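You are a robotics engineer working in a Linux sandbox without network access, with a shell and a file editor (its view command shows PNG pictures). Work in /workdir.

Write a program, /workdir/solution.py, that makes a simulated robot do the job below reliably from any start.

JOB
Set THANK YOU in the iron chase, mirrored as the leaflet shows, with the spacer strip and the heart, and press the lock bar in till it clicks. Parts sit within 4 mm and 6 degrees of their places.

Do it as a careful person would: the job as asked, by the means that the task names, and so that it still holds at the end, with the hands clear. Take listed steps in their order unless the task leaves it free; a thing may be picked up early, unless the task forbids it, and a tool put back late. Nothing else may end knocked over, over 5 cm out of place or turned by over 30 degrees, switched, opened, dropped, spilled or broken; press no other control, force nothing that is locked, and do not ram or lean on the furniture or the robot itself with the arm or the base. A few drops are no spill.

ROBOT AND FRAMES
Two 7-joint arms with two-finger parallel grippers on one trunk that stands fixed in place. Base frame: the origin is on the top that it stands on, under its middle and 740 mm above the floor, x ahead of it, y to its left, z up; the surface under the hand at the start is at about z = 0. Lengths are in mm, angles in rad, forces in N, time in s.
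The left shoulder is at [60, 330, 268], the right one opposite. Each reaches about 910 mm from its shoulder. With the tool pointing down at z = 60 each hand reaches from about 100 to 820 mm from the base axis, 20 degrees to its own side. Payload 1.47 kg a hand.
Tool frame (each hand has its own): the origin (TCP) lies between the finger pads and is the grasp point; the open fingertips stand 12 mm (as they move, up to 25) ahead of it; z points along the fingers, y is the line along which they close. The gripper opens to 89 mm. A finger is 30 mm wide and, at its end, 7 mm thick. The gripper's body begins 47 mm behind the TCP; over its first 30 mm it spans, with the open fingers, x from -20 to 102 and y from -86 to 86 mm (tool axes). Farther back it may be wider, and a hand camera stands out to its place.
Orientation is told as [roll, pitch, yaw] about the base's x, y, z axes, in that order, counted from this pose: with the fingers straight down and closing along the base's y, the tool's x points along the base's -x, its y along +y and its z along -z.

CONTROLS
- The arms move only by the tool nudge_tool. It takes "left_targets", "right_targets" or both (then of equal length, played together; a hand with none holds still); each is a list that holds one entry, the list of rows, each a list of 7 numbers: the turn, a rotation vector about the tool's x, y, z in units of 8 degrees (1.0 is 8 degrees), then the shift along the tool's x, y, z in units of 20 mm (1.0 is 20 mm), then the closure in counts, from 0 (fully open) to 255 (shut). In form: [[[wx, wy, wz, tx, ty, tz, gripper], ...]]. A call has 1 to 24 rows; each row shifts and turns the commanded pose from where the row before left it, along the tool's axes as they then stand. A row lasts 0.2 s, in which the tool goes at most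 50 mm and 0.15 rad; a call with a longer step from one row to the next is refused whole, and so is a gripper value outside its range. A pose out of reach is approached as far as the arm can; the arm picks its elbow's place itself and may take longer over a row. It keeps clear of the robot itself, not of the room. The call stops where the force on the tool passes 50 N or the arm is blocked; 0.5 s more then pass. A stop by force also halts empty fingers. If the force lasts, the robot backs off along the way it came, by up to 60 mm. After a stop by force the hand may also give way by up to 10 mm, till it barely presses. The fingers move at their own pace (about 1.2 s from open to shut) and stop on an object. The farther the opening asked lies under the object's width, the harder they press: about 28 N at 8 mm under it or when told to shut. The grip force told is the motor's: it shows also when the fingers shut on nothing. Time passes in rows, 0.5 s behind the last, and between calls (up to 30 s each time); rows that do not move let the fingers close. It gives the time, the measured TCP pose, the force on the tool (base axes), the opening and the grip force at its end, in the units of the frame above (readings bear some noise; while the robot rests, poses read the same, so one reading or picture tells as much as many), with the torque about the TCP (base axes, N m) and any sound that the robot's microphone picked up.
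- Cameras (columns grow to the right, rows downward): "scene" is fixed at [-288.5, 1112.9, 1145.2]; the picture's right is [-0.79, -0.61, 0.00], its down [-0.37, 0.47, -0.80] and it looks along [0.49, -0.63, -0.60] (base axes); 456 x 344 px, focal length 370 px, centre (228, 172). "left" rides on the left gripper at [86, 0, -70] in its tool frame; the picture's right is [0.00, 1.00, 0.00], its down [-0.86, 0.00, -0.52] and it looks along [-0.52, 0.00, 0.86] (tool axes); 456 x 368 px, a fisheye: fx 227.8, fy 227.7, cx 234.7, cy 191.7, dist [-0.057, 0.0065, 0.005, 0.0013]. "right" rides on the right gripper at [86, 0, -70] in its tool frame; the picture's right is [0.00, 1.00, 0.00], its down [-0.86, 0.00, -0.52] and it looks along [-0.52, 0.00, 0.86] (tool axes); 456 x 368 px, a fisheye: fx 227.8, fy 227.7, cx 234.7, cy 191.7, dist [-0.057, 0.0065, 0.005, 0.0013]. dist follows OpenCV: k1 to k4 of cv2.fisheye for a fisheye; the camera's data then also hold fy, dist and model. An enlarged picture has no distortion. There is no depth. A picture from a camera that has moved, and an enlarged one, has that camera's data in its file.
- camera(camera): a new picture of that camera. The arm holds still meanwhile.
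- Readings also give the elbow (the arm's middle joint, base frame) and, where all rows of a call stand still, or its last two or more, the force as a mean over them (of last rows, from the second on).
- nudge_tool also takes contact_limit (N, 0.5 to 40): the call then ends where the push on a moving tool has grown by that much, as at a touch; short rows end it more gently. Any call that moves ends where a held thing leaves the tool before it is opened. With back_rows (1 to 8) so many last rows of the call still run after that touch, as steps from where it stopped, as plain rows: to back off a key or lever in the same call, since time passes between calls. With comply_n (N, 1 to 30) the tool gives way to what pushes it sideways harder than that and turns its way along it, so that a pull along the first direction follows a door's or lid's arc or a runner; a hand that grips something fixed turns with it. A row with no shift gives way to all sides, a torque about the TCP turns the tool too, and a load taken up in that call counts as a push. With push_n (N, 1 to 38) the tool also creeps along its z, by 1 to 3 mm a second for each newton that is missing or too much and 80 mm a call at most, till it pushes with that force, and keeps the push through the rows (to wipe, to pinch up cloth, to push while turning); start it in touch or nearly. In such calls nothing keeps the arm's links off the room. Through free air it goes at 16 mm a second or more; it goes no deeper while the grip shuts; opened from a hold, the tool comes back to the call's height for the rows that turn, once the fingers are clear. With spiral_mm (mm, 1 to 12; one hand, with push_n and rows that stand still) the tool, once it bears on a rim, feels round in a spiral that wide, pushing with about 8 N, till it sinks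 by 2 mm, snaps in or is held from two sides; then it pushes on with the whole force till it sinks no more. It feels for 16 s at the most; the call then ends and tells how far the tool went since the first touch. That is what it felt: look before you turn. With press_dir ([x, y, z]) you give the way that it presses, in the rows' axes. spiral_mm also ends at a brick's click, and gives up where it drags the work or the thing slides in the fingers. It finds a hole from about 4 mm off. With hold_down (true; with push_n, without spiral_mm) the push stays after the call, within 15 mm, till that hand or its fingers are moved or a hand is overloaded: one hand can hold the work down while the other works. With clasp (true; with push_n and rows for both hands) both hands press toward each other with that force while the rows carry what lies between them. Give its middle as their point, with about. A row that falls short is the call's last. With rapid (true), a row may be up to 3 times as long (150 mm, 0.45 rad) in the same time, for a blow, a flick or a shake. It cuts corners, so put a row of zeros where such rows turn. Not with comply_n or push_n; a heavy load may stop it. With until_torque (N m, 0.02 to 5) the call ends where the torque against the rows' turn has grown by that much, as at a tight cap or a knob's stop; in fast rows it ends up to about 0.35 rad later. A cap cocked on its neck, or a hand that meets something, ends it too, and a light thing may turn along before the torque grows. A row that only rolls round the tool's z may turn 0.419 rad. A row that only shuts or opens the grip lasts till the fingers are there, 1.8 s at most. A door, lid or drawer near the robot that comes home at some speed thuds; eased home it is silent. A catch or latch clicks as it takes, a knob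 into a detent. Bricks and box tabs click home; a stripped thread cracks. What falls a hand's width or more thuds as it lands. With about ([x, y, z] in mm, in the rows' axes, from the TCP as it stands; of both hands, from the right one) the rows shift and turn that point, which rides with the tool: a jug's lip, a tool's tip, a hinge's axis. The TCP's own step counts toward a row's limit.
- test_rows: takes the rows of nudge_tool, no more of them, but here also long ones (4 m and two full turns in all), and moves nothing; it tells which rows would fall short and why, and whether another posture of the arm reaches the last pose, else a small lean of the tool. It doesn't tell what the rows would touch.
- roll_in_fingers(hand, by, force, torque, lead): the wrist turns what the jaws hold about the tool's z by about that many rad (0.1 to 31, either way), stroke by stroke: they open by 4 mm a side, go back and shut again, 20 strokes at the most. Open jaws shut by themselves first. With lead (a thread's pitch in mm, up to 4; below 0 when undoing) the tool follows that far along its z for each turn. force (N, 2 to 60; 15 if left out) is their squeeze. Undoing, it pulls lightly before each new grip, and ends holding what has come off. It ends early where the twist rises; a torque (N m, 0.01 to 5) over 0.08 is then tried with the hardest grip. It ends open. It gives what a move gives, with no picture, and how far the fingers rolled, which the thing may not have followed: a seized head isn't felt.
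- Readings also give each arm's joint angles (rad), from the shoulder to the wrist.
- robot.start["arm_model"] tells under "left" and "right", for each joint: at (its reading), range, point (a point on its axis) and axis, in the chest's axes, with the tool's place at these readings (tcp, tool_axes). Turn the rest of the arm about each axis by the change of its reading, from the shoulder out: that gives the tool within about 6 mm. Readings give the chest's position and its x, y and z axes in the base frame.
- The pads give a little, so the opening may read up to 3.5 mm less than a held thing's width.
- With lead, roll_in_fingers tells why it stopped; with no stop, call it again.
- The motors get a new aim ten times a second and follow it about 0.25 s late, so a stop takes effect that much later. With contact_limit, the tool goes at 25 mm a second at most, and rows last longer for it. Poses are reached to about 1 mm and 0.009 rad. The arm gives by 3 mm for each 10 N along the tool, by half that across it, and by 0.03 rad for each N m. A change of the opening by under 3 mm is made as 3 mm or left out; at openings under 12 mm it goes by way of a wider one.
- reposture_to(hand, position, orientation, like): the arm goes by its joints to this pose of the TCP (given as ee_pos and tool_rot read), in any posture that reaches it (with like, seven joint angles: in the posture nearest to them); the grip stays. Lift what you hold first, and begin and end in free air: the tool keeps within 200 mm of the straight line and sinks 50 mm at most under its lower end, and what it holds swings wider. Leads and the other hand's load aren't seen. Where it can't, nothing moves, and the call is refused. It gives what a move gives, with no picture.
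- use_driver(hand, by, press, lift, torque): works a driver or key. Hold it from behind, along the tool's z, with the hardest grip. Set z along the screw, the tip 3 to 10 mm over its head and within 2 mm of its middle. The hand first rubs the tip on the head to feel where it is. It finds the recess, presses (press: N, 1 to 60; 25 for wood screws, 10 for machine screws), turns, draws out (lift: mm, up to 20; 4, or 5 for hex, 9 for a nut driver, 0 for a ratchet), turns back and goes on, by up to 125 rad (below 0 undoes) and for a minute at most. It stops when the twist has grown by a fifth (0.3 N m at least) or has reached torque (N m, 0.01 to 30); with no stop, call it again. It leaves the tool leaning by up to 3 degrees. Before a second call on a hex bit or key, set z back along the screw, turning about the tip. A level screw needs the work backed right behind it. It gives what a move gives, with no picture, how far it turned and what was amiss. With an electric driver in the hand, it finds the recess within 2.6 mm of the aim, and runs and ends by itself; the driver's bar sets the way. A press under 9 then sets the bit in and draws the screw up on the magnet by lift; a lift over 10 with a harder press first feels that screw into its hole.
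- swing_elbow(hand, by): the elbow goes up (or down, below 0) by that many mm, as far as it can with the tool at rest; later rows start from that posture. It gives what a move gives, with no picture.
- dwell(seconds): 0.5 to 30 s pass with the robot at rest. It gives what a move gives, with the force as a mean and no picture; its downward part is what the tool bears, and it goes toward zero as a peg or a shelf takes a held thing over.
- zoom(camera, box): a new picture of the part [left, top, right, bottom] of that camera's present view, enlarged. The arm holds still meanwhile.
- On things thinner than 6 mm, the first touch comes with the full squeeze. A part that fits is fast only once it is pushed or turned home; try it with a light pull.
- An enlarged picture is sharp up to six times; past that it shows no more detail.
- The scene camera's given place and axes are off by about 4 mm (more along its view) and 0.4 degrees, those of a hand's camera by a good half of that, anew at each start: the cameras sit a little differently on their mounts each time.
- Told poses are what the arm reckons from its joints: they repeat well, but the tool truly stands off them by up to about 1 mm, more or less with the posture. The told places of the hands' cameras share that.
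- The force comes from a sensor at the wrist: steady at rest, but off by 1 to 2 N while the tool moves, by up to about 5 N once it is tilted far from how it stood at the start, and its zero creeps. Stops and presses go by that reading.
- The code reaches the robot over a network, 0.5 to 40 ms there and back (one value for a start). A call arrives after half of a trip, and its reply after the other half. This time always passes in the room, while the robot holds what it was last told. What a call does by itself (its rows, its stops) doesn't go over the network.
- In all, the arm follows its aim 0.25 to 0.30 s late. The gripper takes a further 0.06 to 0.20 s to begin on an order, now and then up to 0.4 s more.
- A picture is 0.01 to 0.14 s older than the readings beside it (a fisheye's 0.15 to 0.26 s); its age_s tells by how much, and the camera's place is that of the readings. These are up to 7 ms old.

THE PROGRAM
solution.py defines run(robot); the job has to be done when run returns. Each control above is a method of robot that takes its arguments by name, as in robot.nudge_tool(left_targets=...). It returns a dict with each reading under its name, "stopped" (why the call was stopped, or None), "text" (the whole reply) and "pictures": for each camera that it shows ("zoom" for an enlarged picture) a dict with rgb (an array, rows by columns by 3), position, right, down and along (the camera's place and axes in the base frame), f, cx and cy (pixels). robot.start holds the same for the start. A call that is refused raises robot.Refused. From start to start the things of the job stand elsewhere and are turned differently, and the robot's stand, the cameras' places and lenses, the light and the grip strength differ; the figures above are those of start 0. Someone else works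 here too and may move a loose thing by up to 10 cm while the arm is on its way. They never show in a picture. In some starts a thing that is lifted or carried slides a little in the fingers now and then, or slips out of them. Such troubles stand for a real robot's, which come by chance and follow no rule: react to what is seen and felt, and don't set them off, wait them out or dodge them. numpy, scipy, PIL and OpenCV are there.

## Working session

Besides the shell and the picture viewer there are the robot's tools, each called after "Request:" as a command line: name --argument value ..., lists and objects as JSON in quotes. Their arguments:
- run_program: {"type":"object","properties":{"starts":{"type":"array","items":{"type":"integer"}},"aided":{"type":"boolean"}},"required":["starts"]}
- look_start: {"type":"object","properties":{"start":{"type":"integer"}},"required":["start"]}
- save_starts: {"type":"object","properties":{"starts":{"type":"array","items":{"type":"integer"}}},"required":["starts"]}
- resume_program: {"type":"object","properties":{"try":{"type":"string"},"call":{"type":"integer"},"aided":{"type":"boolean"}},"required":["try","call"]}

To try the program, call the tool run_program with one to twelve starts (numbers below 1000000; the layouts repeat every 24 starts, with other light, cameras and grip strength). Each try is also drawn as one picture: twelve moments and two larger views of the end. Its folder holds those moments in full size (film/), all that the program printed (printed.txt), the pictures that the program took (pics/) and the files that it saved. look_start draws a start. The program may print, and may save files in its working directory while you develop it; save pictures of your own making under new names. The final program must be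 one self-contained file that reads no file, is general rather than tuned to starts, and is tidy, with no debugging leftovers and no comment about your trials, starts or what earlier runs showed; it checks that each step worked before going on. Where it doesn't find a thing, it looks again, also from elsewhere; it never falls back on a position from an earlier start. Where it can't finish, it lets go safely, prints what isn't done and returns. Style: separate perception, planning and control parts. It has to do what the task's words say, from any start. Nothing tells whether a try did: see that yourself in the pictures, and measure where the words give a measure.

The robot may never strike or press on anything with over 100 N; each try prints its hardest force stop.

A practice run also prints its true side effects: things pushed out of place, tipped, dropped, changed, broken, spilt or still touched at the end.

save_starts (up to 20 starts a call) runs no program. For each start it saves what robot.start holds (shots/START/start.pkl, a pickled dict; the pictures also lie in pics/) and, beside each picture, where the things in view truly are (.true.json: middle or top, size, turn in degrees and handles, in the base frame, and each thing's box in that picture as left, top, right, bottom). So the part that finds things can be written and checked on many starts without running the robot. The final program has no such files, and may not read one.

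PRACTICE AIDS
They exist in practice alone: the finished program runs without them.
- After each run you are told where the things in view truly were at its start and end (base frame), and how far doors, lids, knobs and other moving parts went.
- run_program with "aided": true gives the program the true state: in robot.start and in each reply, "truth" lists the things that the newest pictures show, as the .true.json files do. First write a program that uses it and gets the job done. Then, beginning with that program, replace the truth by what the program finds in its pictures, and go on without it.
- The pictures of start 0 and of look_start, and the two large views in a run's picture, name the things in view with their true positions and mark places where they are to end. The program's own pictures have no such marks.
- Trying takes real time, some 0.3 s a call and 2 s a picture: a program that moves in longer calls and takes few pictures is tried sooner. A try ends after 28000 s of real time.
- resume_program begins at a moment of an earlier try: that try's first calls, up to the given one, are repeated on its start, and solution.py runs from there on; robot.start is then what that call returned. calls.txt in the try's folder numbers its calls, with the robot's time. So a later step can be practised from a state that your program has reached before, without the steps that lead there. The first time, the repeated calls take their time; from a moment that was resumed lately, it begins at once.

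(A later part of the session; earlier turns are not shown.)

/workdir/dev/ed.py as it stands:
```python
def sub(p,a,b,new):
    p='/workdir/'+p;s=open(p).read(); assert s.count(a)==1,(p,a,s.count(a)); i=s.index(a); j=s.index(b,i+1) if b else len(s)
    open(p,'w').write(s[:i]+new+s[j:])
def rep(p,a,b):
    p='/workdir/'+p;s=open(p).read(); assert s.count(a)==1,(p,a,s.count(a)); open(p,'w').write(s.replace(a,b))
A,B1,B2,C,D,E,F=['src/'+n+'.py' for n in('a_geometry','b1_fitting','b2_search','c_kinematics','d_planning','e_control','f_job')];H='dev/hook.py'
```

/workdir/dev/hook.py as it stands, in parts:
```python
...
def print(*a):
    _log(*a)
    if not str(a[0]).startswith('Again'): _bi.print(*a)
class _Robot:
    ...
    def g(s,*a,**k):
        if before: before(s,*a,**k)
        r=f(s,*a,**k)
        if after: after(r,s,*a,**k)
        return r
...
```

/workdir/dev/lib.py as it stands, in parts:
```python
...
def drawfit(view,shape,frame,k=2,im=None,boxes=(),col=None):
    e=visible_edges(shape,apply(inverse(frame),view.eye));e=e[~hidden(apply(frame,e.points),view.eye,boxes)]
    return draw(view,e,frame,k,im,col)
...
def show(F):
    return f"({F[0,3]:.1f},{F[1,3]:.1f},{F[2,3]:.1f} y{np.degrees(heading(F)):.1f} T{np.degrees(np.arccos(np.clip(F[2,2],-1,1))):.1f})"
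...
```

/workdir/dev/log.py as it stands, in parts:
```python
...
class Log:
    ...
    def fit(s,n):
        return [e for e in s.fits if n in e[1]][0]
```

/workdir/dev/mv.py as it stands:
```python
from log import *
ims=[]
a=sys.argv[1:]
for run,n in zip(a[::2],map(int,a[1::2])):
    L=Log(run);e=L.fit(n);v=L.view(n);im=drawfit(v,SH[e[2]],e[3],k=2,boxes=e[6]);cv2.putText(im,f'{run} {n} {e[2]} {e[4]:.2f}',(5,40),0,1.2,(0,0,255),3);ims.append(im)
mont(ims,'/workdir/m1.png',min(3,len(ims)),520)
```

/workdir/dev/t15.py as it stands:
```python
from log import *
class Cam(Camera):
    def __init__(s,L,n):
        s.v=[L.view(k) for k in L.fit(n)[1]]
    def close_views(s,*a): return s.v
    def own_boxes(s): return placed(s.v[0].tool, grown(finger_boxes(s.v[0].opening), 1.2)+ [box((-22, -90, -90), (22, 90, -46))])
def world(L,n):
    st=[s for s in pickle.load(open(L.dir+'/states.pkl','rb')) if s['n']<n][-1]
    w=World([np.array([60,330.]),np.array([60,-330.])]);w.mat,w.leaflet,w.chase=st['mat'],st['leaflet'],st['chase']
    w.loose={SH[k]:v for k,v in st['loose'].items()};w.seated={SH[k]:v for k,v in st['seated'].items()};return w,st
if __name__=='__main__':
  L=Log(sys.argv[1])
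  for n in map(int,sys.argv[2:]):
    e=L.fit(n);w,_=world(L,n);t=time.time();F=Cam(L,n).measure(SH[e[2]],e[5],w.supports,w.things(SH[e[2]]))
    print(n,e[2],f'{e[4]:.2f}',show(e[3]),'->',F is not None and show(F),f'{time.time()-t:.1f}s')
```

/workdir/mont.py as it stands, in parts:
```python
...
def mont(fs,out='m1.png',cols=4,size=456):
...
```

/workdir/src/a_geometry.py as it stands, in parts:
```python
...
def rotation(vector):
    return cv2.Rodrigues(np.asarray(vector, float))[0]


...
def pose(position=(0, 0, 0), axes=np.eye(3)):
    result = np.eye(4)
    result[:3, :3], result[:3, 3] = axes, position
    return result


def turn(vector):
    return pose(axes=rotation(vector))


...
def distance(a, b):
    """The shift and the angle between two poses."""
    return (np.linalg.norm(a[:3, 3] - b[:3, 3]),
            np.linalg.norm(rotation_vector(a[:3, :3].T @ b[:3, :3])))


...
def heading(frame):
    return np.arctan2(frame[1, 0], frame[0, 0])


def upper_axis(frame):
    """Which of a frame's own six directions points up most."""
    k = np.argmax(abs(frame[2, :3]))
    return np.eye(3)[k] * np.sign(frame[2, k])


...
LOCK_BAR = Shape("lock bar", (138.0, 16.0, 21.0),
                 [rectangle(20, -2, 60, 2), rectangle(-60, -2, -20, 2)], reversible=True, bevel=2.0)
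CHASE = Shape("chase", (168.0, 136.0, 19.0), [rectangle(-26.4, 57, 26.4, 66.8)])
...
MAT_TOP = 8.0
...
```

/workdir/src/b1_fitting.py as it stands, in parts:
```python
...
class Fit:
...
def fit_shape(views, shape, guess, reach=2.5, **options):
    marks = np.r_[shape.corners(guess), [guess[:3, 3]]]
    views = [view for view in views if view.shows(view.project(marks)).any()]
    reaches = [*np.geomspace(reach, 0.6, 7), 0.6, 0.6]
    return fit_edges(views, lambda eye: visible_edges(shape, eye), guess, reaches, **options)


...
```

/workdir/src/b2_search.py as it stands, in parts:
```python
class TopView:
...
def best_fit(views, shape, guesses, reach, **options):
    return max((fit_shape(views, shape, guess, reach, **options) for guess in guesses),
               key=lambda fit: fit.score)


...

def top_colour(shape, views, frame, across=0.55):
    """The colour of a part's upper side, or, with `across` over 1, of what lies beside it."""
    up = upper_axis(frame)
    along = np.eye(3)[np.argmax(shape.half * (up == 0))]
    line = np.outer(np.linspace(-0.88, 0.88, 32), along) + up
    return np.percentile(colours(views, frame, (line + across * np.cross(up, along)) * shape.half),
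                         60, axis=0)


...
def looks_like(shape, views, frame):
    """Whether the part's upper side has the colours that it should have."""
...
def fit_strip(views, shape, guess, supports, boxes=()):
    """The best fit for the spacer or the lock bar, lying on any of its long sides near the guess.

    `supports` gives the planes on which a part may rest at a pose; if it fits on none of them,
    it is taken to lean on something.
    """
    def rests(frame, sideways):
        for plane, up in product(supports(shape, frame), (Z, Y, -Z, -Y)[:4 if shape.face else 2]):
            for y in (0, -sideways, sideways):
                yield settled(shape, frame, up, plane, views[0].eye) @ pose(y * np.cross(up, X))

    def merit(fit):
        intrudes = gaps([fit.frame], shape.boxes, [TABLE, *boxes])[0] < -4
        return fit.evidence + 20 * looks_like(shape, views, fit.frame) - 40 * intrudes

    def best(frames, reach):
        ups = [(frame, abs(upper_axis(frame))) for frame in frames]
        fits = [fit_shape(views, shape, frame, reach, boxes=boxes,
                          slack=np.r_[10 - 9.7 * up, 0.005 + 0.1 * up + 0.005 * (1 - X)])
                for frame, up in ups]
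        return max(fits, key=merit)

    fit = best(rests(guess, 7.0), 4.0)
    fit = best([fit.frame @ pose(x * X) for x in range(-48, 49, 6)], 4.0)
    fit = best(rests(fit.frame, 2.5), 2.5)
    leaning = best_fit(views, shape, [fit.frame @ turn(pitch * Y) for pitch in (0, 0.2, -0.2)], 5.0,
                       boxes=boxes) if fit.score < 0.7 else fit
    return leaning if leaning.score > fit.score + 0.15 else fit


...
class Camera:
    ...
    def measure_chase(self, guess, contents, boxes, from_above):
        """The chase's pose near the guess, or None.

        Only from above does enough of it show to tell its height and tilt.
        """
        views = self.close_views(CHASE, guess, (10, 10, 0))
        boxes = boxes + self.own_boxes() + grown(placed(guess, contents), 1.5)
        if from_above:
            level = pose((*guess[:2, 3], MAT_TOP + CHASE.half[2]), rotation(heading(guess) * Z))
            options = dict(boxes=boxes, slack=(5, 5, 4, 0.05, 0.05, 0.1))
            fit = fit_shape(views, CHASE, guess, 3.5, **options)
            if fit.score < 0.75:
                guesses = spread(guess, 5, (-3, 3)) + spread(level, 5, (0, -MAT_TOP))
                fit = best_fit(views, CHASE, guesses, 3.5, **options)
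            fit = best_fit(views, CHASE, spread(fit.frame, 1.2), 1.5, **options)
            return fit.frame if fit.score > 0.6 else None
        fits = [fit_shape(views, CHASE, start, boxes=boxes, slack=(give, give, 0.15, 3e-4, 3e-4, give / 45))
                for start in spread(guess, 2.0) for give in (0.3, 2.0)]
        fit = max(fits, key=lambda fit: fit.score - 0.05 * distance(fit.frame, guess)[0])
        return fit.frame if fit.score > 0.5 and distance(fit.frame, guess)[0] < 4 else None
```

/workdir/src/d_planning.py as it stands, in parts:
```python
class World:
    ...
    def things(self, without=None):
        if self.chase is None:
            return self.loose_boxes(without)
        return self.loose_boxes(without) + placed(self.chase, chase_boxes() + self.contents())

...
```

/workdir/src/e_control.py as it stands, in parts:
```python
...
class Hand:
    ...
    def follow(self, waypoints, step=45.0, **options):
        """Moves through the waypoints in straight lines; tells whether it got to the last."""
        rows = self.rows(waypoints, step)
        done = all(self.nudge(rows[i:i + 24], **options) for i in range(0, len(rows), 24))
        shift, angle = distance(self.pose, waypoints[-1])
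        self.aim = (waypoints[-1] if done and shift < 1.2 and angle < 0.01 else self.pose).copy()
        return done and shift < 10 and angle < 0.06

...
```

View /workdir/m1.png

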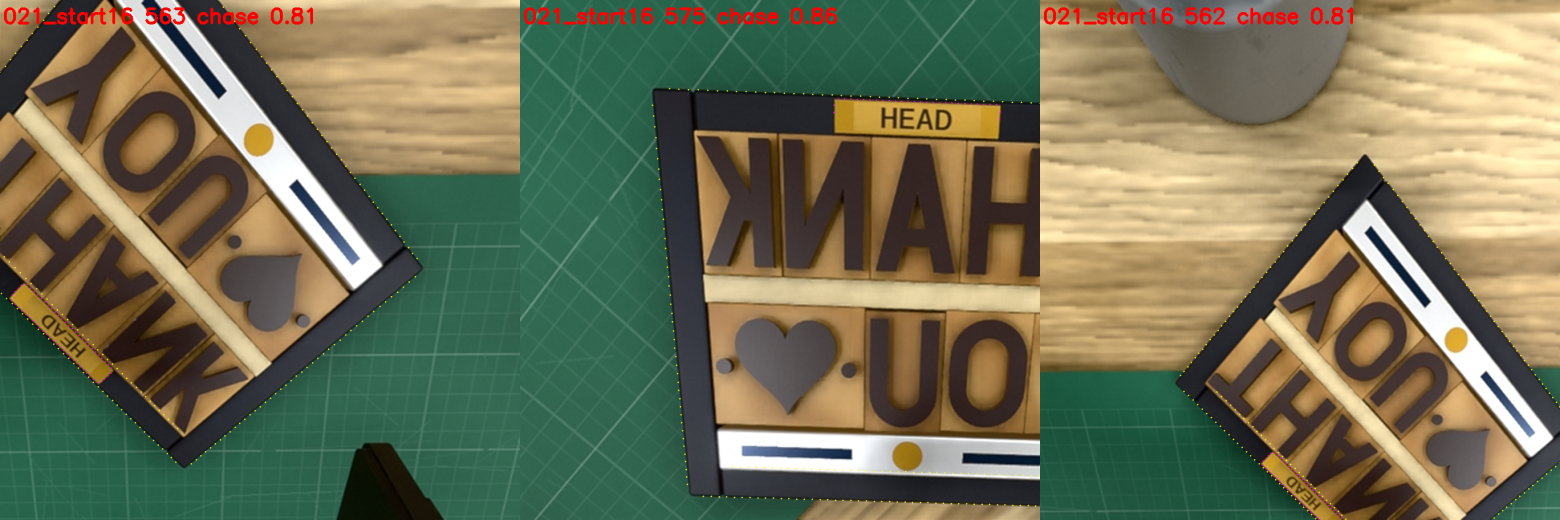

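```bash
cd /workdir/dev; cat hook.py | cut -c1-220; cat log.py | cut -c1-200
```

```text
# ---- DEV HOOK
import time as _time, pickle as _pickle
np.set_printoptions(precision=2, suppress=True, linewidth=200)
_S = dict(n=0, truth={}, t0=_time.time(), fits=[], calls=0)
def _short(n):
    n=n.replace('letter ','').replace(' block','').replace('iron ','').replace(' strip','')
    return n.upper() if len(n)==1 else n
def _show(F):
    return f"({F[0,3]:.1f},{F[1,3]:.1f},{F[2,3]:.1f} y{np.degrees(heading(F)):.1f} T{np.degrees(np.arccos(np.clip(F[2,2],-1,1))):.1f})"
def _rel(F):
    return f"[{F[0,3]:.2f} {F[1,3]:.2f} {F[2,3]:.2f} r{np.degrees(rotation_vector(F[:3,:3])).round(1)}]"
def _true(shape):
    t=_S['truth'].get(shape.name)
    return '' if not t else f"true({t['centre'][0]:.0f},{t['centre'][1]:.0f},{t['centre'][2]-shape.relief/2:.1f} y{t['yaw']:.0f} T{t['tilt']})"
import builtins as _bi
_LOG=open('log.txt','w')
def _log(*a): _bi.print(f"#{_S['n']} {_S.get('t',0):.0f}s", *a,file=_LOG,flush=True)
def print(*a):
    _log(*a)
    if not str(a[0]).startswith('Again'): _bi.print(*a)
class _Robot:
    def __init__(s, r): s.r=r; s.start=r.start; s.Refused=r.Refused
    def __getattr__(s, name):
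        def call(**k):
            try: o=getattr(s.r,name)(**k)
            except s.Refused as e:
                _S['n']+=1; _log('REFUSED',name,str(e)[:200]); raise
            _S['n']+=1; _S['calls']+=1; _S['t']=o.get('time_s',_S.get('t',0))
            for t in o.get('truth',[]) or []: _S['truth'][_short(t['name'])]=t
            extra=[l for l in o['text'].split('\n') if not l.split(':')[0].startswith(('time_s','left_','right_','chest','head')) and l.strip()]
            if name=='test_rows':
                if 'short' in o['text']: _log('  TEST',o['text'][:200])
            elif name!='zoom' and (o.get('stopped') or any(w in o['text'] for w in ('reach','heard'))): (lambda e:(e or not k.get('contact_limit')) and _log('  !',name[:6],e,o.get(('left' if 'left_targets' in k else 'rig
            return o
        return call
_zoom=Camera.zoom
def _z(s,p):
    v=_zoom(s,p); v.n=_S['n']; _S['fits'].append(('view',v.n,v.frame,v.focal,v.centre,s.hand.pose,s.hand.opening)); return v
Camera.zoom=_z
_fit=fit_shape
def fit_shape(views,shape,guess,*a,**k):
    f=_fit(views,shape,guess,*a,**k); _S['last']=(f,views,k.get('boxes',())); return f
_best=best_fit
def best_fit(views,shape,guesses,reach,**k):
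    f=_best(views,shape,guesses,reach,**k); _S['last']=(f,views,k.get('boxes',())); return f
_strip=fit_strip
def fit_strip(views,shape,guess,su,boxes=()):
    f=_strip(views,shape,guess,su,boxes); _S['last']=(f,views,boxes); return f
def _wrap(cls,name,before=None,after=None):
    f=getattr(cls,name)
    def g(s,*a,**k):
        if before: before(s,*a,**k)
        r=f(s,*a,**k)
        if after: after(r,s,*a,**k)
        return r
    setattr(cls,name,g)
def _keep(kind,shape,guess):
    f,views,boxes=_S['last']; _S['fits'].append((kind,[v.n for v in views],shape.name,f.frame,f.score,guess,boxes)); return f
_wrap(Camera,'calibrate',after=lambda r,s:_log('mount',s.hand.side,None if s.mount_error is None else _rel(s.mount_error)))
_wrap(Camera,'measure',after=lambda r,s,sh,g,su,b:(lambda f:_log('measure',sh.name,r is not None,f'{f.score:.2f}',_show(f.frame),_true(sh),'vs guess',_rel(inverse(g)@f.frame)))(_keep('measure',sh,g)))
_wrap(Planner,'transfers',after=lambda r,s,sh,fr:r and _log(' plan',sh.name,r[0].arm.side,r[0].arm.tuck,f'{r[0].cost:.1f}',r[0].goal is not None and _show(r[0].goal)))
_wrap(Camera,'measure_offered',after=lambda r,s,sh,g,b:(lambda f:_log('offered',sh.name,f'{f.score:.2f}',_rel(inverse(g)@f.frame)))(_keep('offered',sh,g)))
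_wrap(Camera,'measure_held',after=lambda r,s,sh,g:(lambda f:_log('held',sh.name,f'{f.score:.2f}',r is not None and _rel(g@inverse(r)),f'w{s.hand.opening}'))(_keep('held',sh,s.hand.pose@inverse(g))))
_wrap(Camera,'measure_chase',after=lambda r,s,g,c,b,ro:(lambda f:_log('chase','above' if ro else 'hover',f'{f.score:.2f}',r is not None and _show(r),_true(CHASE),_rel(inverse(g)@(f.frame if r is None else r))))(_keep('ch
_wrap(World,'take_in',after=lambda r,s,x:_log('world',s.leaflet and np.round(s.leaflet),'chase',s.chase is not None and _show(s.chase),'missing',[b.name for b in [*BLOCKS.values(),*STRIPS] if b not in s.loose and b not i
_wrap(Job,'pick',before=lambda s,h,sh,p:_log('PICK',sh.name,h.side,f'open {p.opening} tuck {tuck_of(h.joints)}','grasp',p.grasp[:3,3].round(1),p.grasp[:3,0].round(2),'goal',p.goal is not None and _show(p.goal)))
_wrap(Hand,'reposture',after=lambda r,s,j:_log('reposture',s.side,r,tuck_of(j),s.pose[:3,3].round(),j.round(1),f'd{abs(j-s.joints).max():.2f}',s.arm.clearance(j[None]).round()))
_wrap(Hand,'release',before=lambda s,sp:_log('release',s.part.name,_rel(inverse(slot_of(s.part))@inverse(_S['job'].world.chase)@s.pose@inverse(s.grasp)) if s.part in STEPS else '','F',s.force))
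def _off(j,h): return (j.offset(h).round(1),h.force.round(0)) if h.part else None
_wrap(Job,'sink',after=lambda r,s,h,sp,he,d=0:_log(' sink',r,f'to {he:.1f}',bool(h.reply['stopped']),_off(s,h)))
_feel=Hand.feel
def _f(s,w,*a,**k):
    r=_feel(s,w,*a,**k)
    if s.part in STEPS and _S.get('slide'): _log(' slide touch',not r,_off(_S['job'],s))
    return r
Hand.feel=_f
_wrap(Job,'slide',before=lambda s,*a:_S.update(slide=1),after=lambda r,s,*a:_S.update(slide=0))
_wrap(Planner,'way_out',after=lambda r,s,sh,b:_log('DRAG',sh.name,r[0],len(r[1])))
_wrap(Job,'push_spacer',before=lambda s,g:_log('PUSH',f'{g:.1f}'))
_follow=Hand.follow
def _fo(s,w,*a,**k):
    r=_follow(s,w,*a,**k)
    if not r and not k: _log('  short',s.side,np.round(distance(s.pose,w[-1]),2),s.pose[:3,3].round(),s.joints.round(1),s.force)
    return r
Hand.follow=_fo
_wrap(Hand,'press',after=lambda r,s,*a:_log('press',r,s.force))
_wrap(World,'count_as_set',before=lambda w,sh:_log('SEATED',sh.name,f'misfit {w.misfit(sh):.2f}',_rel(w.from_slot(sh))))
_NAMES={**BLOCKS,'spacer':SPACER,'lock bar':LOCK_BAR,'chase':CHASE}
def _save(job,shape):
    w=job.world; nm=lambda d:{k.name:v for k,v in d.items()}
    st=dict(call=_S['calls'],n=_S['n'],mat=w.mat,leaflet=w.leaflet,chase=w.chase,loose=nm(w.loose),seated=nm(w.seated),lost=nm(w.lost),glimpsed=[k.name for k in w.glimpsed],active=job.active.side,
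        hands={k:(h.aim,h.closure,job.cameras[k].mount_error) for k,h in job.hands.items()},truth=_S['truth'],
        start={**{k:v for k,v in _S['start'].items() if k in('arm_model','chest position')},'pictures':{k:{**{a:b for a,b in v.items() if a!='rgb'},'shape':v['rgb'].shape} for k,v in _S['start']['pictures'].items()}})
    if all(h.part is None for h in job.hands.values()):
        _S.setdefault('states',[]).append(st); _log('STATE',shape.name,job.active.side,job.active.joints.round(1))
_wrap(Job,'find',before=lambda j,sh:sh is CHASE and _save(j,(j.to_do() or STEPS[-1:])[0]))
_run=run
RESUME=None
def run(robot):
    r=_Robot(robot)
    if RESUME:
        st=RESUME['start']
        r.start={**robot.start,**st,'pictures':{k:{**v,'rgb':np.zeros(v['shape'],np.uint8)} for k,v in st['pictures'].items()}}
        _S.update(n=RESUME['n'],calls=RESUME['call'],truth=RESUME['truth'])
    _S['start']=r.start
    init=Job.__init__
    def i2(s,r):
        init(s,r); _S['job']=s
        if RESUME:
            w=s.world; un=lambda d:{_NAMES[k]:v for k,v in d.items()}
            w.mat,w.leaflet,w.chase=RESUME['mat'],RESUME['leaflet'],RESUME['chase']
            w.loose,w.seated,w.lost=un(RESUME['loose']),un(RESUME['seated']),un(RESUME['lost'])
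            w.glimpsed={_NAMES[k] for k in RESUME['glimpsed']}; s.active=s.hands[RESUME['active']]
            for k,h in s.hands.items(): h.aim,h.closure,s.cameras[k].mount_error=RESUME['hands'][k]
            sv=s.survey
            s.survey=lambda thorough: _S.get('states') and sv(thorough)
    Job.__init__=i2
    try: _run(r)
    finally:
        _pickle.dump(_S['fits'],open('fits.pkl','wb')); _pickle.dump(_S.get('states'),open('states.pkl','wb')); _log('real',round(_time.time()-_S['t0']),'cpu',round(_time.process_time()))
from lib import *
class V(View):
    def __init__(s,rgb,frame,focal,centre):
        s.frame=frame;s.eye=frame[:3,3];s.focal=focal;s.centre=centre;s.rgb=np.asarray(rgb,np.float32);s.tones=np.sqrt(cv2.GaussianBlur(s.rgb,(0,0),0.8)+4)
SH={**BLOCKS,'spacer':SPACER,'lock bar':LOCK_BAR,'chase':CHASE}
class Log:
    def __init__(s,run):
        s.dir=sorted(glob.glob(f'/workdir/runs/{run}*'),key=len)[0]
        s.L=pickle.load(open(s.dir+'/fits.pkl','rb'))
        s.vs={e[1]:e for e in s.L if e[0]=='view'}
        s.fits=[e for e in s.L if e[0]!='view']
        s.pics=sorted(glob.glob(s.dir+'/pics/*zoom*.png'),key=lambda p:int(os.path.basename(p).split('_')[0]))
        s.pics=s.pics[-len(s.vs):]; s.order={n:i for i,n in enumerate(sorted(s.vs))}
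    def view(s,n):
        e=s.vs[n]
        v=V(cv2.imread(s.pics[s.order[n]])[...,::-1],e[2],e[3],e[4]);v.n=n;v.tool=e[5];v.opening=e[6];return v
    def fit(s,n):
        return [e for e in s.fits if n in e[1]][0]
```

```bash
cd /workdir/dev; nproc; cat > t29.py <<'E'
# replay of chase measurements
from log import *
import re
from multiprocessing import Pool
from t15 import Cam
class C2(Cam):
    def own_boxes(s): return []
def one(run):
    L=Log(run);out=[]
    for line in open(L.dir+'/log.txt'):
        m=re.match(r'#(\d+) \S+ chase (above|hover) (\S+).*true\((\S+),(\S+),(\S+) y(\S+) T(\S+)\)',line)
        if not m or m[2]!=KIND: continue
        n=int(m[1]);e=L.fit(n);T=np.array([float(m[k]) for k in range(4,9)])
        F=C2(L,n).measure_chase(e[5],[],list(e[6]),KIND=='above')
        if F is None: out.append((n,np.nan,np.nan,np.nan));continue
        out.append((n,np.hypot(*(F[:2,3]-T[:2])),F[2,3]-T[2],np.degrees(np.arccos(F[2,2]))-T[4]))
    return run,np.array(out)
KIND=sys.argv[1]
runs=sorted(os.path.basename(p) for a in sys.argv[2:] for p in glob.glob(f'/workdir/runs/{a}_*'))
with Pool(4) as P:
    for run,o in P.map(one,runs):
        if len(o): print(run,len(o),'none',o[np.isnan(o[:,1]),0],'xy',np.nanmean(o[:,1]).round(1),np.nanmax(o[:,1]).round(1),'z',np.nanmean(o[:,2]).round(1),np.nanmax(abs(o[:,2])).round(1),'tilt',np.nanmean(abs(o[:,3])).round(1),np.nanmax(abs(o[:,3])).round(1))
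E
time python3 t29.py above 021; time python3 t29.py hover 021; grep -h " mount " ../runs/021_*/log.txt | cut -c1-80
```

```text
2
021_start10 6 none [] xy 2.1 2.8 z -0.7 1.1 tilt 0.6 0.9
021_start16 15 none [] xy 1.7 3.3 z -0.9 1.6 tilt 0.9 3.9
021_start43 13 none [] xy 2.9 3.5 z -0.7 1.4 tilt 0.3 1.0
021_start50 14 none [] xy 1.2 1.9 z -0.6 1.1 tilt 0.2 0.4
021_start6 13 none [] xy 1.1 2.3 z -0.2 0.8 tilt 0.6 0.8
021_start61 13 none [] xy 1.0 2.0 z -0.9 1.6 tilt 0.6 1.0
021_start9 13 none [] xy 1.7 2.2 z -0.2 0.6 tilt 0.3 0.5
021_start10 5 none [] xy 2.0 3.3 z -0.7 1.0 tilt 0.5 0.8
021_start16 14 none [519. 570.] xy 0.9 2.2 z -0.7 1.4 tilt 0.7 1.2
021_start43 13 none [] xy 2.3 3.7 z -0.6 1.2 tilt 0.3 1.0
021_start50 14 none [363.] xy 1.5 3.2 z -0.7 1.0 tilt 0.2 0.4
021_start6 13 none [] xy 0.8 2.0 z -0.4 0.9 tilt 0.6 0.8
021_start61 14 none [] xy 0.8 1.3 z -1.0 1.6 tilt 0.6 1.0
021_start9 13 none [] xy 1.3 1.8 z -0.3 0.7 tilt 0.3 0.5
#7 14s mount left [1.97 -1.97 1.11 r[-0.1  0.1  0.2]]
#13 29s mount left [1.97 -1.97 1.11 r[-0.1  0.1  0.2]]
#22 52s mount right [-1.20 1.35 -0.16 r[-0.1 -0.1 -0.1]]
#28 66s mount right [-1.20 1.35 -0.16 r[-0.1 -0.1 -0.1]]
#36 82s mount left [1.97 -1.97 1.11 r[-0.1  0.1  0.2]]
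#47 97s mount left [1.97 -1.97 1.11 r[-0.1  0.1  0.2]]
#66 126s mount right [-1.20 1.35 -0.16 r[-0.1 -0.1 -0.1]]
#77 142s mount right [-1.20 1.35 -0.16 r[-0.1 -0.1 -0.1]]
#329 524s mount left [1.97 -1.97 1.11 r[-0.1  0.1  0.2]]
#343 540s mount left [1.97 -1.97 1.11 r[-0.1  0.1  0.2]]
#357 559s mount right [-1.20 1.35 -0.16 r[-0.1 -0.1 -0.1]]
#370 578s mount right [-1.20 1.35 -0.16 r[-0.1 -0.1 -0.1]]
#7 14s mount left [-2.37 -0.33 0.21 r[-0.1 -0.   0.1]]
#13 29s mount left [-2.37 -0.33 0.21 r[-0.1 -0.   0.1]]
#22 51s mount right [-0.49 2.18 0.22 r[-0.1 -0.  -0. ]]
#28 65s mount right [-0.49 2.18 0.22 r[-0.1 -0.  -0. ]]
#7 14s mount left [2.64 1.50 3.37 r[-0.1 -0.   0. ]]
#13 28s mount left [2.64 1.50 3.37 r[-0.1 -0.   0. ]]
#22 52s mount right [0.90 2.06 -2.96 r[-0.1  0.1  0. ]]
#28 65s mount right [0.90 2.06 -2.96 r[-0.1  0.1  0. ]]
#7 15s mount left [2.69 1.71 -0.49 r[-0.1  0.1  0.2]]
#13 30s mount left [2.69 1.71 -0.49 r[-0.1  0.1  0.2]]
#22 51s mount right [1.77 -1.09 -0.71 r[-0.1 -0.   0. ]]
#28 64s mount right [1.77 -1.09 -0.71 r[-0.1 -0.   0. ]]
#6 11s mount left [-1.61 -1.08 2.03 r[-0.1  0.   0.1]]
#12 28s mount left [-1.61 -1.08 2.03 r[-0.1  0.   0.1]]
#22 48s mount right [-1.47 -2.37 -1.09 r[-0.1 -0.   0.1]]
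#28 64s mount right [-1.47 -2.37 -1.09 r[-0.1 -0.   0.1]]
#6 12s mount left [-0.18 1.24 -3.62 r[-0.   0.1  0.3]]
#12 31s mount left [-0.18 1.24 -3.62 r[-0.   0.1  0.3]]
#21 48s mount right [-2.66 0.50 3.17 r[-0.   0.   0.1]]
#27 62s mount right [-2.66 0.50 3.17 r[-0.   0.   0.1]]
#7 14s mount left [0.95 0.52 8.00 r[-0.1 -0.  -0.1]]
#13 29s mount left [0.95 0.52 8.00 r[-0.1 -0.  -0.1]]
#22 49s mount right [-1.93 0.88 0.14 r[-0.1  0.   0.2]]
#28 64s mount right [-1.93 0.88 0.14 r[-0.1  0.   0.2]]
#36 79s mount left [0.95 0.52 8.00 r[-0.1 -0.  -0.1]]
#50 95s mount left [0.95 0.52 8.00 r[-0.1 -0.  -0.1]]
#60 116s mount right [-1.93 0.88 0.14 r[-0.1  0.   0.2]]
#74 134s mount right [-1.93 0.88 0.14 r[-0.1  0.   0.2]]
real	0m19.992s
user	0m37.560s
sys	0m0.392s

real	0m26.121s
user	0m50.825s
sys	0m0.424s
```

```bash
cd /workdir/dev; cat > e1.py <<'E'
from ed import *
sub(B2,'''        if from_above:
            level = pose''','''distance(fit.frame, guess)[0] < 4 else None
''','''        fit = (fit_whole_chase if from_above else shift_chase)(views, guess, boxes)
        return fit.frame if fit.score > (0.6 if from_above else 0.5) else None
''')
rep(B2,'''def top_colour(''','''def fit_whole_chase(views, guess, boxes):
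    """The best fit for the chase near the guess, at any height and tilt."""
    level = pose((*guess[:2, 3], MAT_TOP + CHASE.half[2]), rotation(heading(guess) * Z))
    options = dict(boxes=boxes, slack=(5, 5, 4, 0.05, 0.05, 0.1))
    fit = best_fit(views, CHASE, spread(guess, 2.5), 3.0, **options)
    if fit.score < 0.75:
        guesses = [fit.frame, *spread(guess, 5, (-3, 3)), *spread(level, 5, (0, -MAT_TOP))]
        fit = best_fit(views, CHASE, guesses, 3.5, **options)
    return best_fit(views, CHASE, spread(fit.frame, 1.2), 1.5, **options)


def shift_chase(views, guess, boxes):
    """The best fit for the chase a few mm from the guess, at the same height and tilt."""
    for reach in (2.0, 4.0):
        fits = [fit_shape(views, CHASE, start, boxes=boxes,
                          slack=(give, give, 0.15, 3e-4, 3e-4, give / 45))
                for start in spread(guess, reach) for give in (0.3, 2.0)]
        fit = max(fits, key=lambda fit: fit.score - 0.05 * distance(fit.frame, guess)[0])
        if fit.score > 0.6:
            break
    return fit if distance(fit.frame, guess)[0] < 6 else Fit(guess, 0.0)


def top_colour(''')
E
cat ed.py; python3 e1.py; tail -12 ../src/b2_search.py;  time python3 t29.py above 021; time python3 t29.py hover 021
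```

```text
def sub(p,a,b,new):
    p='/workdir/'+p;s=open(p).read(); assert s.count(a)==1,(p,a,s.count(a)); i=s.index(a); j=s.index(b,i+1) if b else len(s)
    open(p,'w').write(s[:i]+new+s[j:])
def rep(p,a,b):
    p='/workdir/'+p;s=open(p).read(); assert s.count(a)==1,(p,a,s.count(a)); open(p,'w').write(s.replace(a,b))
A,B1,B2,C,D,E,F=['src/'+n+'.py' for n in('a_geometry','b1_fitting','b2_search','c_kinematics','d_planning','e_control','f_job')];H='dev/hook.py'
        return fit.frame if fit.score > 0.5 else None

    def measure_chase(self, guess, contents, boxes, from_above):
        """The chase's pose near the guess, or None.

        Only from above does enough of it show to tell its height and tilt.
        """
        views = self.close_views(CHASE, guess, (10, 10, 0))
        boxes = boxes + self.own_boxes() + grown(placed(guess, contents), 1.5)
        fit = (fit_whole_chase if from_above else shift_chase)(views, guess, boxes)
        return fit.frame if fit.score > (0.6 if from_above else 0.5) else None
distance(fit.frame, guess)[0] < 4 else NoneTraceback (most recent call last):
  File "/workdir/dev/t29.py", line 2, in <module>
    from log import *
  File "/workdir/dev/log.py", line 1, in <module>
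    from lib import *
  File "/workdir/dev/lib.py", line 4, in <module>
    for f in sorted(glob.glob('/workdir/src/*.py')): exec(compile(open(f).read(),f,'exec'))
                                                          ~~~~~~~^^^^^^^^^^^^^^^^^^^^^^^^^
  File "/workdir/src/b2_search.py", line 544
    distance(fit.frame, guess)[0] < 4 else None
                                      ^^^^
SyntaxError: invalid syntax

real	0m0.556s
user	0m0.707s
sys	0m0.048s
Traceback (most recent call last):
  File "/workdir/dev/t29.py", line 2, in <module>
    from log import *
  File "/workdir/dev/log.py", line 1, in <module>
    from lib import *
  File "/workdir/dev/lib.py", line 4, in <module>
    for f in sorted(glob.glob('/workdir/src/*.py')): exec(compile(open(f).read(),f,'exec'))
                                                          ~~~~~~~^^^^^^^^^^^^^^^^^^^^^^^^^
  File "/workdir/src/b2_search.py", line 544
    distance(fit.frame, guess)[0] < 4 else None
                                      ^^^^
SyntaxError: invalid syntax

real	0m0.401s
user	0m0.536s
sys	0m0.065s
```

```bash
cd /workdir/dev; sed -i '$d' ../src/b2_search.py; tail -3 ../src/b2_search.py;  time python3 t29.py above 021; time python3 t29.py hover 021
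```

```text
        boxes = boxes + self.own_boxes() + grown(placed(guess, contents), 1.5)
        fit = (fit_whole_chase if from_above else shift_chase)(views, guess, boxes)
        return fit.frame if fit.score > (0.6 if from_above else 0.5) else None
021_start10 6 none [] xy 2.1 2.8 z -0.7 1.1 tilt 0.6 0.9
021_start16 15 none [] xy 1.7 3.3 z -0.9 1.6 tilt 0.9 3.9
021_start43 13 none [] xy 2.9 3.5 z -0.7 1.4 tilt 0.3 1.0
021_start50 14 none [] xy 1.2 1.9 z -0.6 1.1 tilt 0.2 0.4
021_start6 13 none [] xy 1.1 2.3 z -0.2 0.8 tilt 0.6 0.8
021_start61 13 none [] xy 1.0 2.0 z -0.9 1.6 tilt 0.6 1.0
021_start9 13 none [] xy 1.7 2.2 z -0.2 0.6 tilt 0.3 0.5
021_start10 5 none [] xy 2.0 3.3 z -0.7 1.0 tilt 0.5 0.8
021_start16 14 none [519.] xy 0.9 2.2 z -0.7 1.4 tilt 0.7 1.2
021_start43 13 none [] xy 2.3 3.7 z -0.6 1.2 tilt 0.3 1.0
021_start50 14 none [363.] xy 1.5 3.2 z -0.7 1.0 tilt 0.2 0.4
021_start6 13 none [] xy 0.8 2.0 z -0.4 0.9 tilt 0.6 0.8
021_start61 14 none [] xy 0.8 1.3 z -1.0 1.6 tilt 0.6 1.0
021_start9 13 none [] xy 1.3 1.8 z -0.3 0.7 tilt 0.3 0.5
real	0m29.177s
user	0m57.014s
sys	0m0.431s

real	0m27.571s
user	0m53.564s
sys	0m0.459s
```

```bash
cd /workdir/dev; grep -E "^#(4[2-9][0-9]|5[01][0-9]) " ../runs/021_start16/log.txt | cut -c1-150 | head -30; grep -E "^#(3[3-8][0-9]) " ../runs/021_start50/log.txt | grep chase| cut -c1-150;  python3 mv.py 021_start16 442 021_start16 443 021_start50 362
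```

```text
#425 662s held heart 0.90 [0.93 0.17 -0.92 r[ 0.4 -0.7  0.1]] w42.0
#427 662s chase hover 0.84 (182.1,62.4,17.4 y-136.8 T0.9) true(183,62,18.0 y-137 T0) [2.44 0.32 -0.04 r[-0.  -0.  -0.1]]
#429 666s  sink True to 17.0 False (array([-6.3, -2.8, 16.5]), array([ 0.,  0., -0.]))
#430 670s  slide touch True (array([ 0.5, -2.3, 17.6]), array([ 1.,  1., -0.]))
#432 672s  sink True to 8.3 False (array([-0.4, -2.8,  7.9]), array([ 0.,  0., -0.]))
#433 674s  slide touch True (array([-0.2,  0.5,  7.9]), array([-0.,  1., -0.]))
#435 677s  slide touch True (array([0.2, 0.5, 8.9]), array([ 1.,  1., -0.]))
#436 678s release heart [0.20 0.37 8.12 r[ 0.1 -0.1 -0.2]] F [ 0.8  1.2 -0.6]
#443 686s chase above 0.79 (183.2,59.8,17.6 y-136.7 T3.9) true(183,62,18.0 y-137 T0) [1.01 2.68 0.22 r[ 3.2 -0.1  0.1]]
#444 686s measure heart True 0.84 (203.5,100.6,23.5 y-136.9 T0.3) true(202,103,22.4 y-137 T0) vs guess [1.52 2.59 2.18 r[-3.8 -0.6 -0.2]]
#444 686s SEATED heart misfit 0.33 [-0.66 1.38 2.18 r[-3.8 -0.6 -0.2]]
#445 686s measure U True 0.87 (173.9,73.2,22.6 y-136.8 T3.6) true(172,76,22.4 y-137 T0) vs guess [1.31 2.27 1.63 r[-0.4 -0.2 -0.1]]
#445 686s SEATED U misfit 0.25 [-0.85 1.06 1.63 r[-0.4 -0.2 -0.1]]
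#446 686s measure O True 0.94 (152.7,53.2,22.9 y-137.0 T1.6) true(151,56,22.4 y43 T0) vs guess [1.13 2.26 2.05 r[-3.3 -1.8 -0.2]]
#446 686s SEATED O misfit 0.32 [-0.69 1.05 2.05 r[-3.3 -1.8 -0.2]]
#447 686s measure Y True 0.98 (130.3,34.0,21.7 y-136.9 T0.8) true(129,36,22.4 y-137 T0) vs guess [0.87 0.87 1.12 r[-3.8 -1.2 -0.1]]
#447 686s SEATED Y misfit 0.31 [-0.73 -0.34 1.12 r[-3.8 -1.2 -0.1]]
#449 686s measure spacer True 0.95 (190.8,53.2,21.7 y-137.0 T3.9) true(189,56,21.0 y43 T0) vs guess [0.37 9.66 -0.08 r[-0.   0.  -0.3]]
#449 686s SEATED spacer misfit 0.44 [-1.03 1.54 -0.08 r[-0.   0.  -0.3]]
#450 686s measure K True 0.89 (248.9,73.4,21.8 y-136.9 T1.6) true(247,75,22.4 y-137 T0) vs guess [0.47 2.30 -3.08 r[-3.5  1.1 -0.3]]
#450 686s SEATED K misfit 0.47 [-1.39 1.10 -3.08 r[-3.5  1.1 -0.3]]
#451 686s measure N True 0.94 (228.5,54.4,21.8 y-137.0 T0.4) true(227,56,22.4 y43 T0) vs guess [1.47 2.17 -2.92 r[-3.9  0.1 -0.3]]
#451 686s SEATED N misfit 0.45 [-0.89 0.97 -2.92 r[-3.9  0.1 -0.3]]
#452 686s measure A True 0.97 (207.4,34.0,19.5 y-136.8 T2.5) true(206,36,22.4 y-137 T0) vs guess [0.64 2.44 -5.01 r[-2.4  1.6 -0.2]]
#452 686s SEATED A misfit 0.77 [-1.08 1.24 -5.01 r[-2.4  1.6 -0.2]]
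#453 686s measure H True 0.98 (185.1,13.2,20.3 y-136.9 T3.5) true(184,16,22.4 y43 T0) vs guess [4.87 2.30 -4.06 r[-2.9 -3.7 -0. ]]
#453 686s SEATED H misfit 0.62 [0.37 1.10 -4.06 r[-2.9 -3.7 -0. ]]
#454 686s measure T True 0.99 (165.4,-4.9,21.1 y-136.9 T1.1) true(164,-2,22.4 y-137 T0) vs guess [1.28 2.05 -3.01 r[-3.  -0.8 -0.1]]
#454 686s SEATED T misfit 0.46 [-0.32 0.85 -3.01 r[-3.  -0.8 -0.1]]
#454 686s STATE lock bar right [ 0.3 -0.2  0.7  2.5  0.5  0.8 -1.8]
#332 493s chase hover 0.87 (205.5,139.4,16.1 y-95.0 T6.2) true(207,140,17.0 y-95 T6) [0.59 -0.58 -0.23 r[-0. -0.  0.]]
#345 510s chase above 0.89 (206.1,140.4,17.5 y-94.8 T5.7) true(207,140,17.0 y-95 T6) [-1.07 0.68 1.34 r[-0.6  0.1  0.2]]
#363 534s chase hover 0.41 False true(207,140,17.0 y-95 T6) [1.00 -0.17 -0.17 r[-0.   0.   0.8]]
#363 534s Again: the chase is not where it was.
#376 556s chase above 0.93 (206.4,141.4,16.1 y-95.1 T6.1) true(207,140,17.0 y-95 T6) [-0.99 0.10 -1.38 r[ 0.5 -0.1 -0.3]]
```

View /workdir/m1.png

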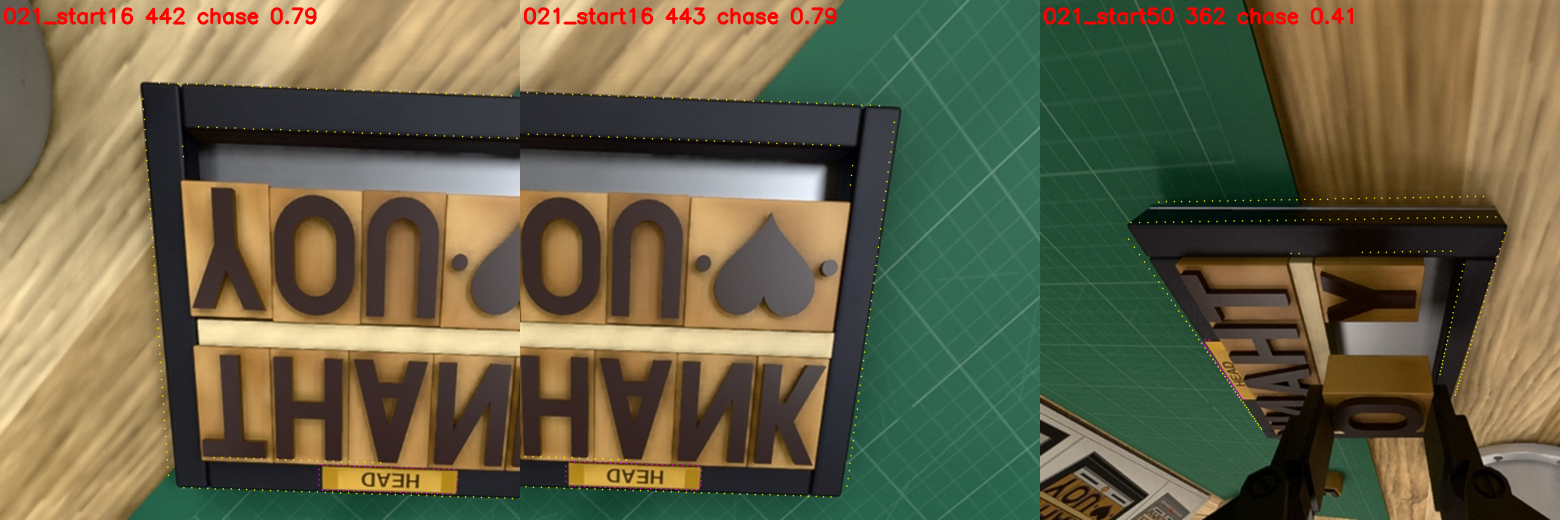

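```bash
cd /workdir/dev; cat > t30.py <<'E'
from log import *
for run in sorted(glob.glob('/workdir/runs/021_*')):
    L=Log(os.path.basename(run));ns=sorted(L.vs);o=[]
    for a,b in zip(ns,ns[1:]):
        if b==a+1:
            d=distance(L.vs[a][2],L.vs[b][2])
            if 0.35<d[0]<50 or 0.002<d[1]<0.1: o.append(f'{a}:{d[0]:.1f}/{np.degrees(d[1]):.1f}')
    print(run[-8:],len(ns),*o)
E
python3 t30.py; sed -n '438,445p' ../runs/021_start16/calls.txt | cut -c1-200; cat ../runs/021_start16/pics/$(ls ../runs/021_start16/pics | grep json | sed -n 100p)
```

```text
_start10 241 7:3.0/0.2 22:1.8/0.2 81:0.4/0.0 120:0.4/0.1 374:0.4/0.0 386:1.0/0.1 464:0.6/0.5
_start16 168 7:2.3/0.1 22:2.2/0.1
_start43 150 7:4.5/0.1 22:3.7/0.1 415:0.4/0.0 454:0.4/0.0
_start50 201 7:3.2/0.2 22:2.3/0.1 112:1.1/0.1 213:0.4/0.1 315:1.4/0.5 345:0.6/0.1 407:0.4/0.1 634:0.5/0.1
1_start6 167 6:2.9/0.1 22:3.0/0.1 121:0.5/0.1 152:0.4/0.1
_start61 169 6:3.8/0.3 21:4.1/0.1 95:0.5/0.1
1_start9 191 7:8.1/0.1 22:2.1/0.2 54:0.5/0.0 64:0.4/0.0 78:0.5/0.0 247:0.4/0.1 337:0.5/0.0
438 680.4 s nudge_tool
439 681.9 s nudge_tool
440 681.9 s test_rows
441 685.7 s nudge_tool
442 685.7 s zoom
443 685.8 s zoom
444 686.1 s zoom
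445 686.8 s zoom
{"position": [235.3, 137.5, 153.1], "right": [0.6836, -0.7298, 0.0094], "down": [-0.6312, -0.5846, 0.5096], "along": [-0.3664, -0.3544, -0.8603], "f": 306.0, "cx": 165.3, "cy": 321.2, "age_s": 0.217}
```

```bash
cd /workdir/dev; cat > e1.py <<'E'
from ed import *
rep(E,'''        """Moves through the waypoints in straight lines; tells whether it got to the last."""
        rows = self.rows(waypoints, step)
''','''        """Moves through the waypoints in straight lines; tells whether it got to the last.

        A quick move ends with a short rest, since the arm lags and pictures are a little old.
        """
        rows = self.rows([*waypoints, *waypoints[-1:] * 2 * (step > 10)], step)
''')
rep(E,'return done and shift < 10 and angle < 0.06','return done and shift < 8 and angle < 0.06')
sub(B2,'''    """The best fit for the chase a few mm''','''        fit = max(fits, key=lambda fit: fit.score - 0.05''','''    """The best fit for the chase a few mm from the guess, at about the same height and tilt."""
    for reach, rise, tilt in ((2.0, 0.15, 3e-4), (4.0, 0.6, 0.004)):
        fits = [fit_shape(views, CHASE, start, boxes=boxes,
                          slack=(give, give, rise, tilt, tilt, give / 45))
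                for start in spread(guess, reach) for give in (0.3, 2.0)]
''')
rep(B2,'''    leaning = best_fit(views, shape, [fit.frame @ turn(pitch * Y) for pitch in (0, 0.2, -0.2)], 5.0,
                       boxes=boxes) if fit.score < 0.7 else fit
    return leaning if leaning.score > fit.score + 0.15 else fit
''','''    if fit.score > 0.7:
        return fit
    sight = views[0].eye - fit.frame[:3, 3]
    leans = [pose(shape.half[0] * abs(pitch) * sight / sight[2]) @ rest
             @ turn(pitch * np.cross(upper_axis(rest), X))
             for rest in list(rests(fit.frame, 0.0))[::3] for pitch in (0.2, -0.2)]
    leaning = best_fit(views, shape, [fit.frame, *leans], 5.0, boxes=boxes)
    leaning = best_fit(views, shape, [leaning.frame @ pose(x * X) for x in range(-16, 17, 8)], 4.0,
                       boxes=boxes)
    return leaning if leaning.score > fit.score + 0.15 else fit
''')
E
python3 e1.py; python3 t29.py hover 021; grep -n "measure lock bar" ../runs/021_start50/log.txt | cut -c1-130; python3 t15.py 021_start50 586; grep -n "follow(" ../src/*.py | cut -c1-140
```

```text
021_start10 5 none [] xy 2.0 3.3 z -0.7 1.0 tilt 0.5 0.8
021_start16 14 none [] xy 0.9 2.2 z -0.7 1.4 tilt 1.0 4.0
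021_start43 13 none [] xy 2.3 3.7 z -0.6 1.2 tilt 0.3 1.0
021_start50 14 none [] xy 1.5 3.2 z -0.7 1.0 tilt 0.2 0.4
021_start6 13 none [] xy 0.8 2.0 z -0.4 0.9 tilt 0.6 0.8
021_start61 14 none [] xy 0.8 1.3 z -1.0 1.6 tilt 0.6 1.0
021_start9 13 none [] xy 1.4 2.0 z -0.2 0.7 tilt 0.3 0.5
204:#515 747s measure lock bar True 0.75 (468.2,524.1,16.0 y42.3 T89.9) true(469,524,16.0 y-137 T90) vs guess [1.54 0.01 -0.96 r[0
206:#520 753s measure lock bar True 0.81 (467.7,524.4,16.1 y42.5 T90.0) true(469,524,16.0 y-137 T90) vs guess [-0.12 -0.09 0.51 r[
214:#561 816s measure lock bar True 0.77 (375.4,1.0,18.5 y0.2 T0.3) true(377,1,19.0 y-180 T0) vs guess [0.16 0.66 0.55 r[-0.4 -0.7
222:#586 857s measure lock bar False 0.37 (331.6,61.9,16.0 y150.1 T90.0) true(327,50,31.0 y150 T12) vs guess [1.80 -12.37 -2.50 r[
227:#610 898s measure lock bar True 0.83 (326.9,50.1,28.1 y-29.6 T9.9) true(327,50,31.0 y150 T12) vs guess [0.52 -0.11 9.68 r[-3.6
236:#636 924s measure lock bar True 0.91 (157.2,143.1,16.1 y-94.9 T5.7) true(159,144,19.0 y85 T6) vs guess [-0.07 0.47 0.04 r[ 0. 
264:#671 947s measure lock bar True 0.89 (157.8,144.7,16.0 y-94.9 T5.9) true(159,144,17.0 y85 T6) vs guess [-1.39 -0.53 -0.02 r[ 0
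586 lock bar 0.37 (331.6,61.9,16.0 y150.1 T90.0) -> False 1.2s
../src/e_control.py:72:    def can_follow(self, before, route, after):
../src/e_control.py:78:    def follow(self, waypoints, step=45.0, **options):
../src/e_control.py:91:        return self.follow(waypoints, step, contact_limit=limit)
../src/e_control.py:94:        return self.follow([pose(vector) @ self.aim], step)
../src/f_job.py:35:            if hand.can_follow(before, route, stops[1:]):
../src/f_job.py:42:        arrived = hand.follow(self.way(hand, [], stops, hand.boxes(), hand.part))
../src/f_job.py:232:        if not (hand.follow([pose(40 * up) @ tool, pose(24 * up) @ tool], 15)
../src/f_job.py:241:        hand.follow([pose(10 * up) @ hand.aim, pose(10 * up + 35 * Z) @ hand.aim], 12)
../src/f_job.py:254:            hand.follow([pose(way) @ hand.aim], 3.0, push_n=4.0)
../src/f_job.py:292:        taker.follow([frame @ grasp @ pose(-STANDOFF * Z)], 25)
../src/f_job.py:295:        taken = (frame is not None and taker.follow([frame @ grasp @ pose(-30 * Z)], 15)
../src/f_job.py:300:        leaver.follow([leaver.aim @ pose(-150 * Z)], 25)
../src/f_job.py:338:        hand.follow([self.over_slot(hand, spot + 29 * Z, dip)], 10)
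../src/f_job.py:369:            hand.follow([self.over_slot(hand, entry + HOVER * Z)], 15)
```

```bash
cd /workdir/dev; cat > e1.py <<'E'
from ed import *
sub(B2,'''    for reach, rise, tilt in ((2.0''','''

def top_colour''','''    def best(reach, rise, tilt):
        fits = [fit_shape(views, CHASE, start, boxes=boxes,
                          slack=(give, give, rise, tilt, tilt, give / 45))
                for start in spread(guess, reach) for give in (0.3, 2.0)]
        return max(fits, key=lambda fit: fit.score - 0.05 * distance(fit.frame, guess)[0])

    fit = best(2.0, 0.15, 3e-4)
    if fit.score < 0.6 and (wider := best(4.0, 0.6, 0.004)).score > 0.65:
        fit = wider
    return fit if distance(fit.frame, guess)[0] < 6 else Fit(guess, 0.0)
''')
E
python3 e1.py; python3 t29.py hover 021 | grep -E "16|50"; cat > t31.py <<'E'
from t15 import *
L=Log('021_start50');n=586;e=L.fit(n);w,_=world(L,n);c=Cam(L,n)
boxes=w.things(LOCK_BAR)+c.own_boxes()
f=fit_strip(c.v,LOCK_BAR,e[5],w.supports,boxes);print(show(f.frame),f.score)
T=L.fit(610)[3];g=fit_shape(c.v,LOCK_BAR,T,boxes=boxes);print(show(g.frame),g.score,looks_like(LOCK_BAR,c.v,g.frame))
mont([drawfit(v,LOCK_BAR,F,k=2,boxes=boxes) for F in (f.frame,g.frame) for v in c.v],'/workdir/m1.png',4,400)
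E
python3 t31.py
```

```text
021_start16 14 none [] xy 0.9 2.2 z -0.7 1.4 tilt 1.0 4.0
021_start50 14 none [] xy 1.5 3.2 z -0.7 1.0 tilt 0.2 0.4
(331.6,61.9,16.0 y150.1 T90.0) 0.37100161923419783
(325.6,48.3,29.1 y-29.7 T15.2) 0.7847290708136093 True
```

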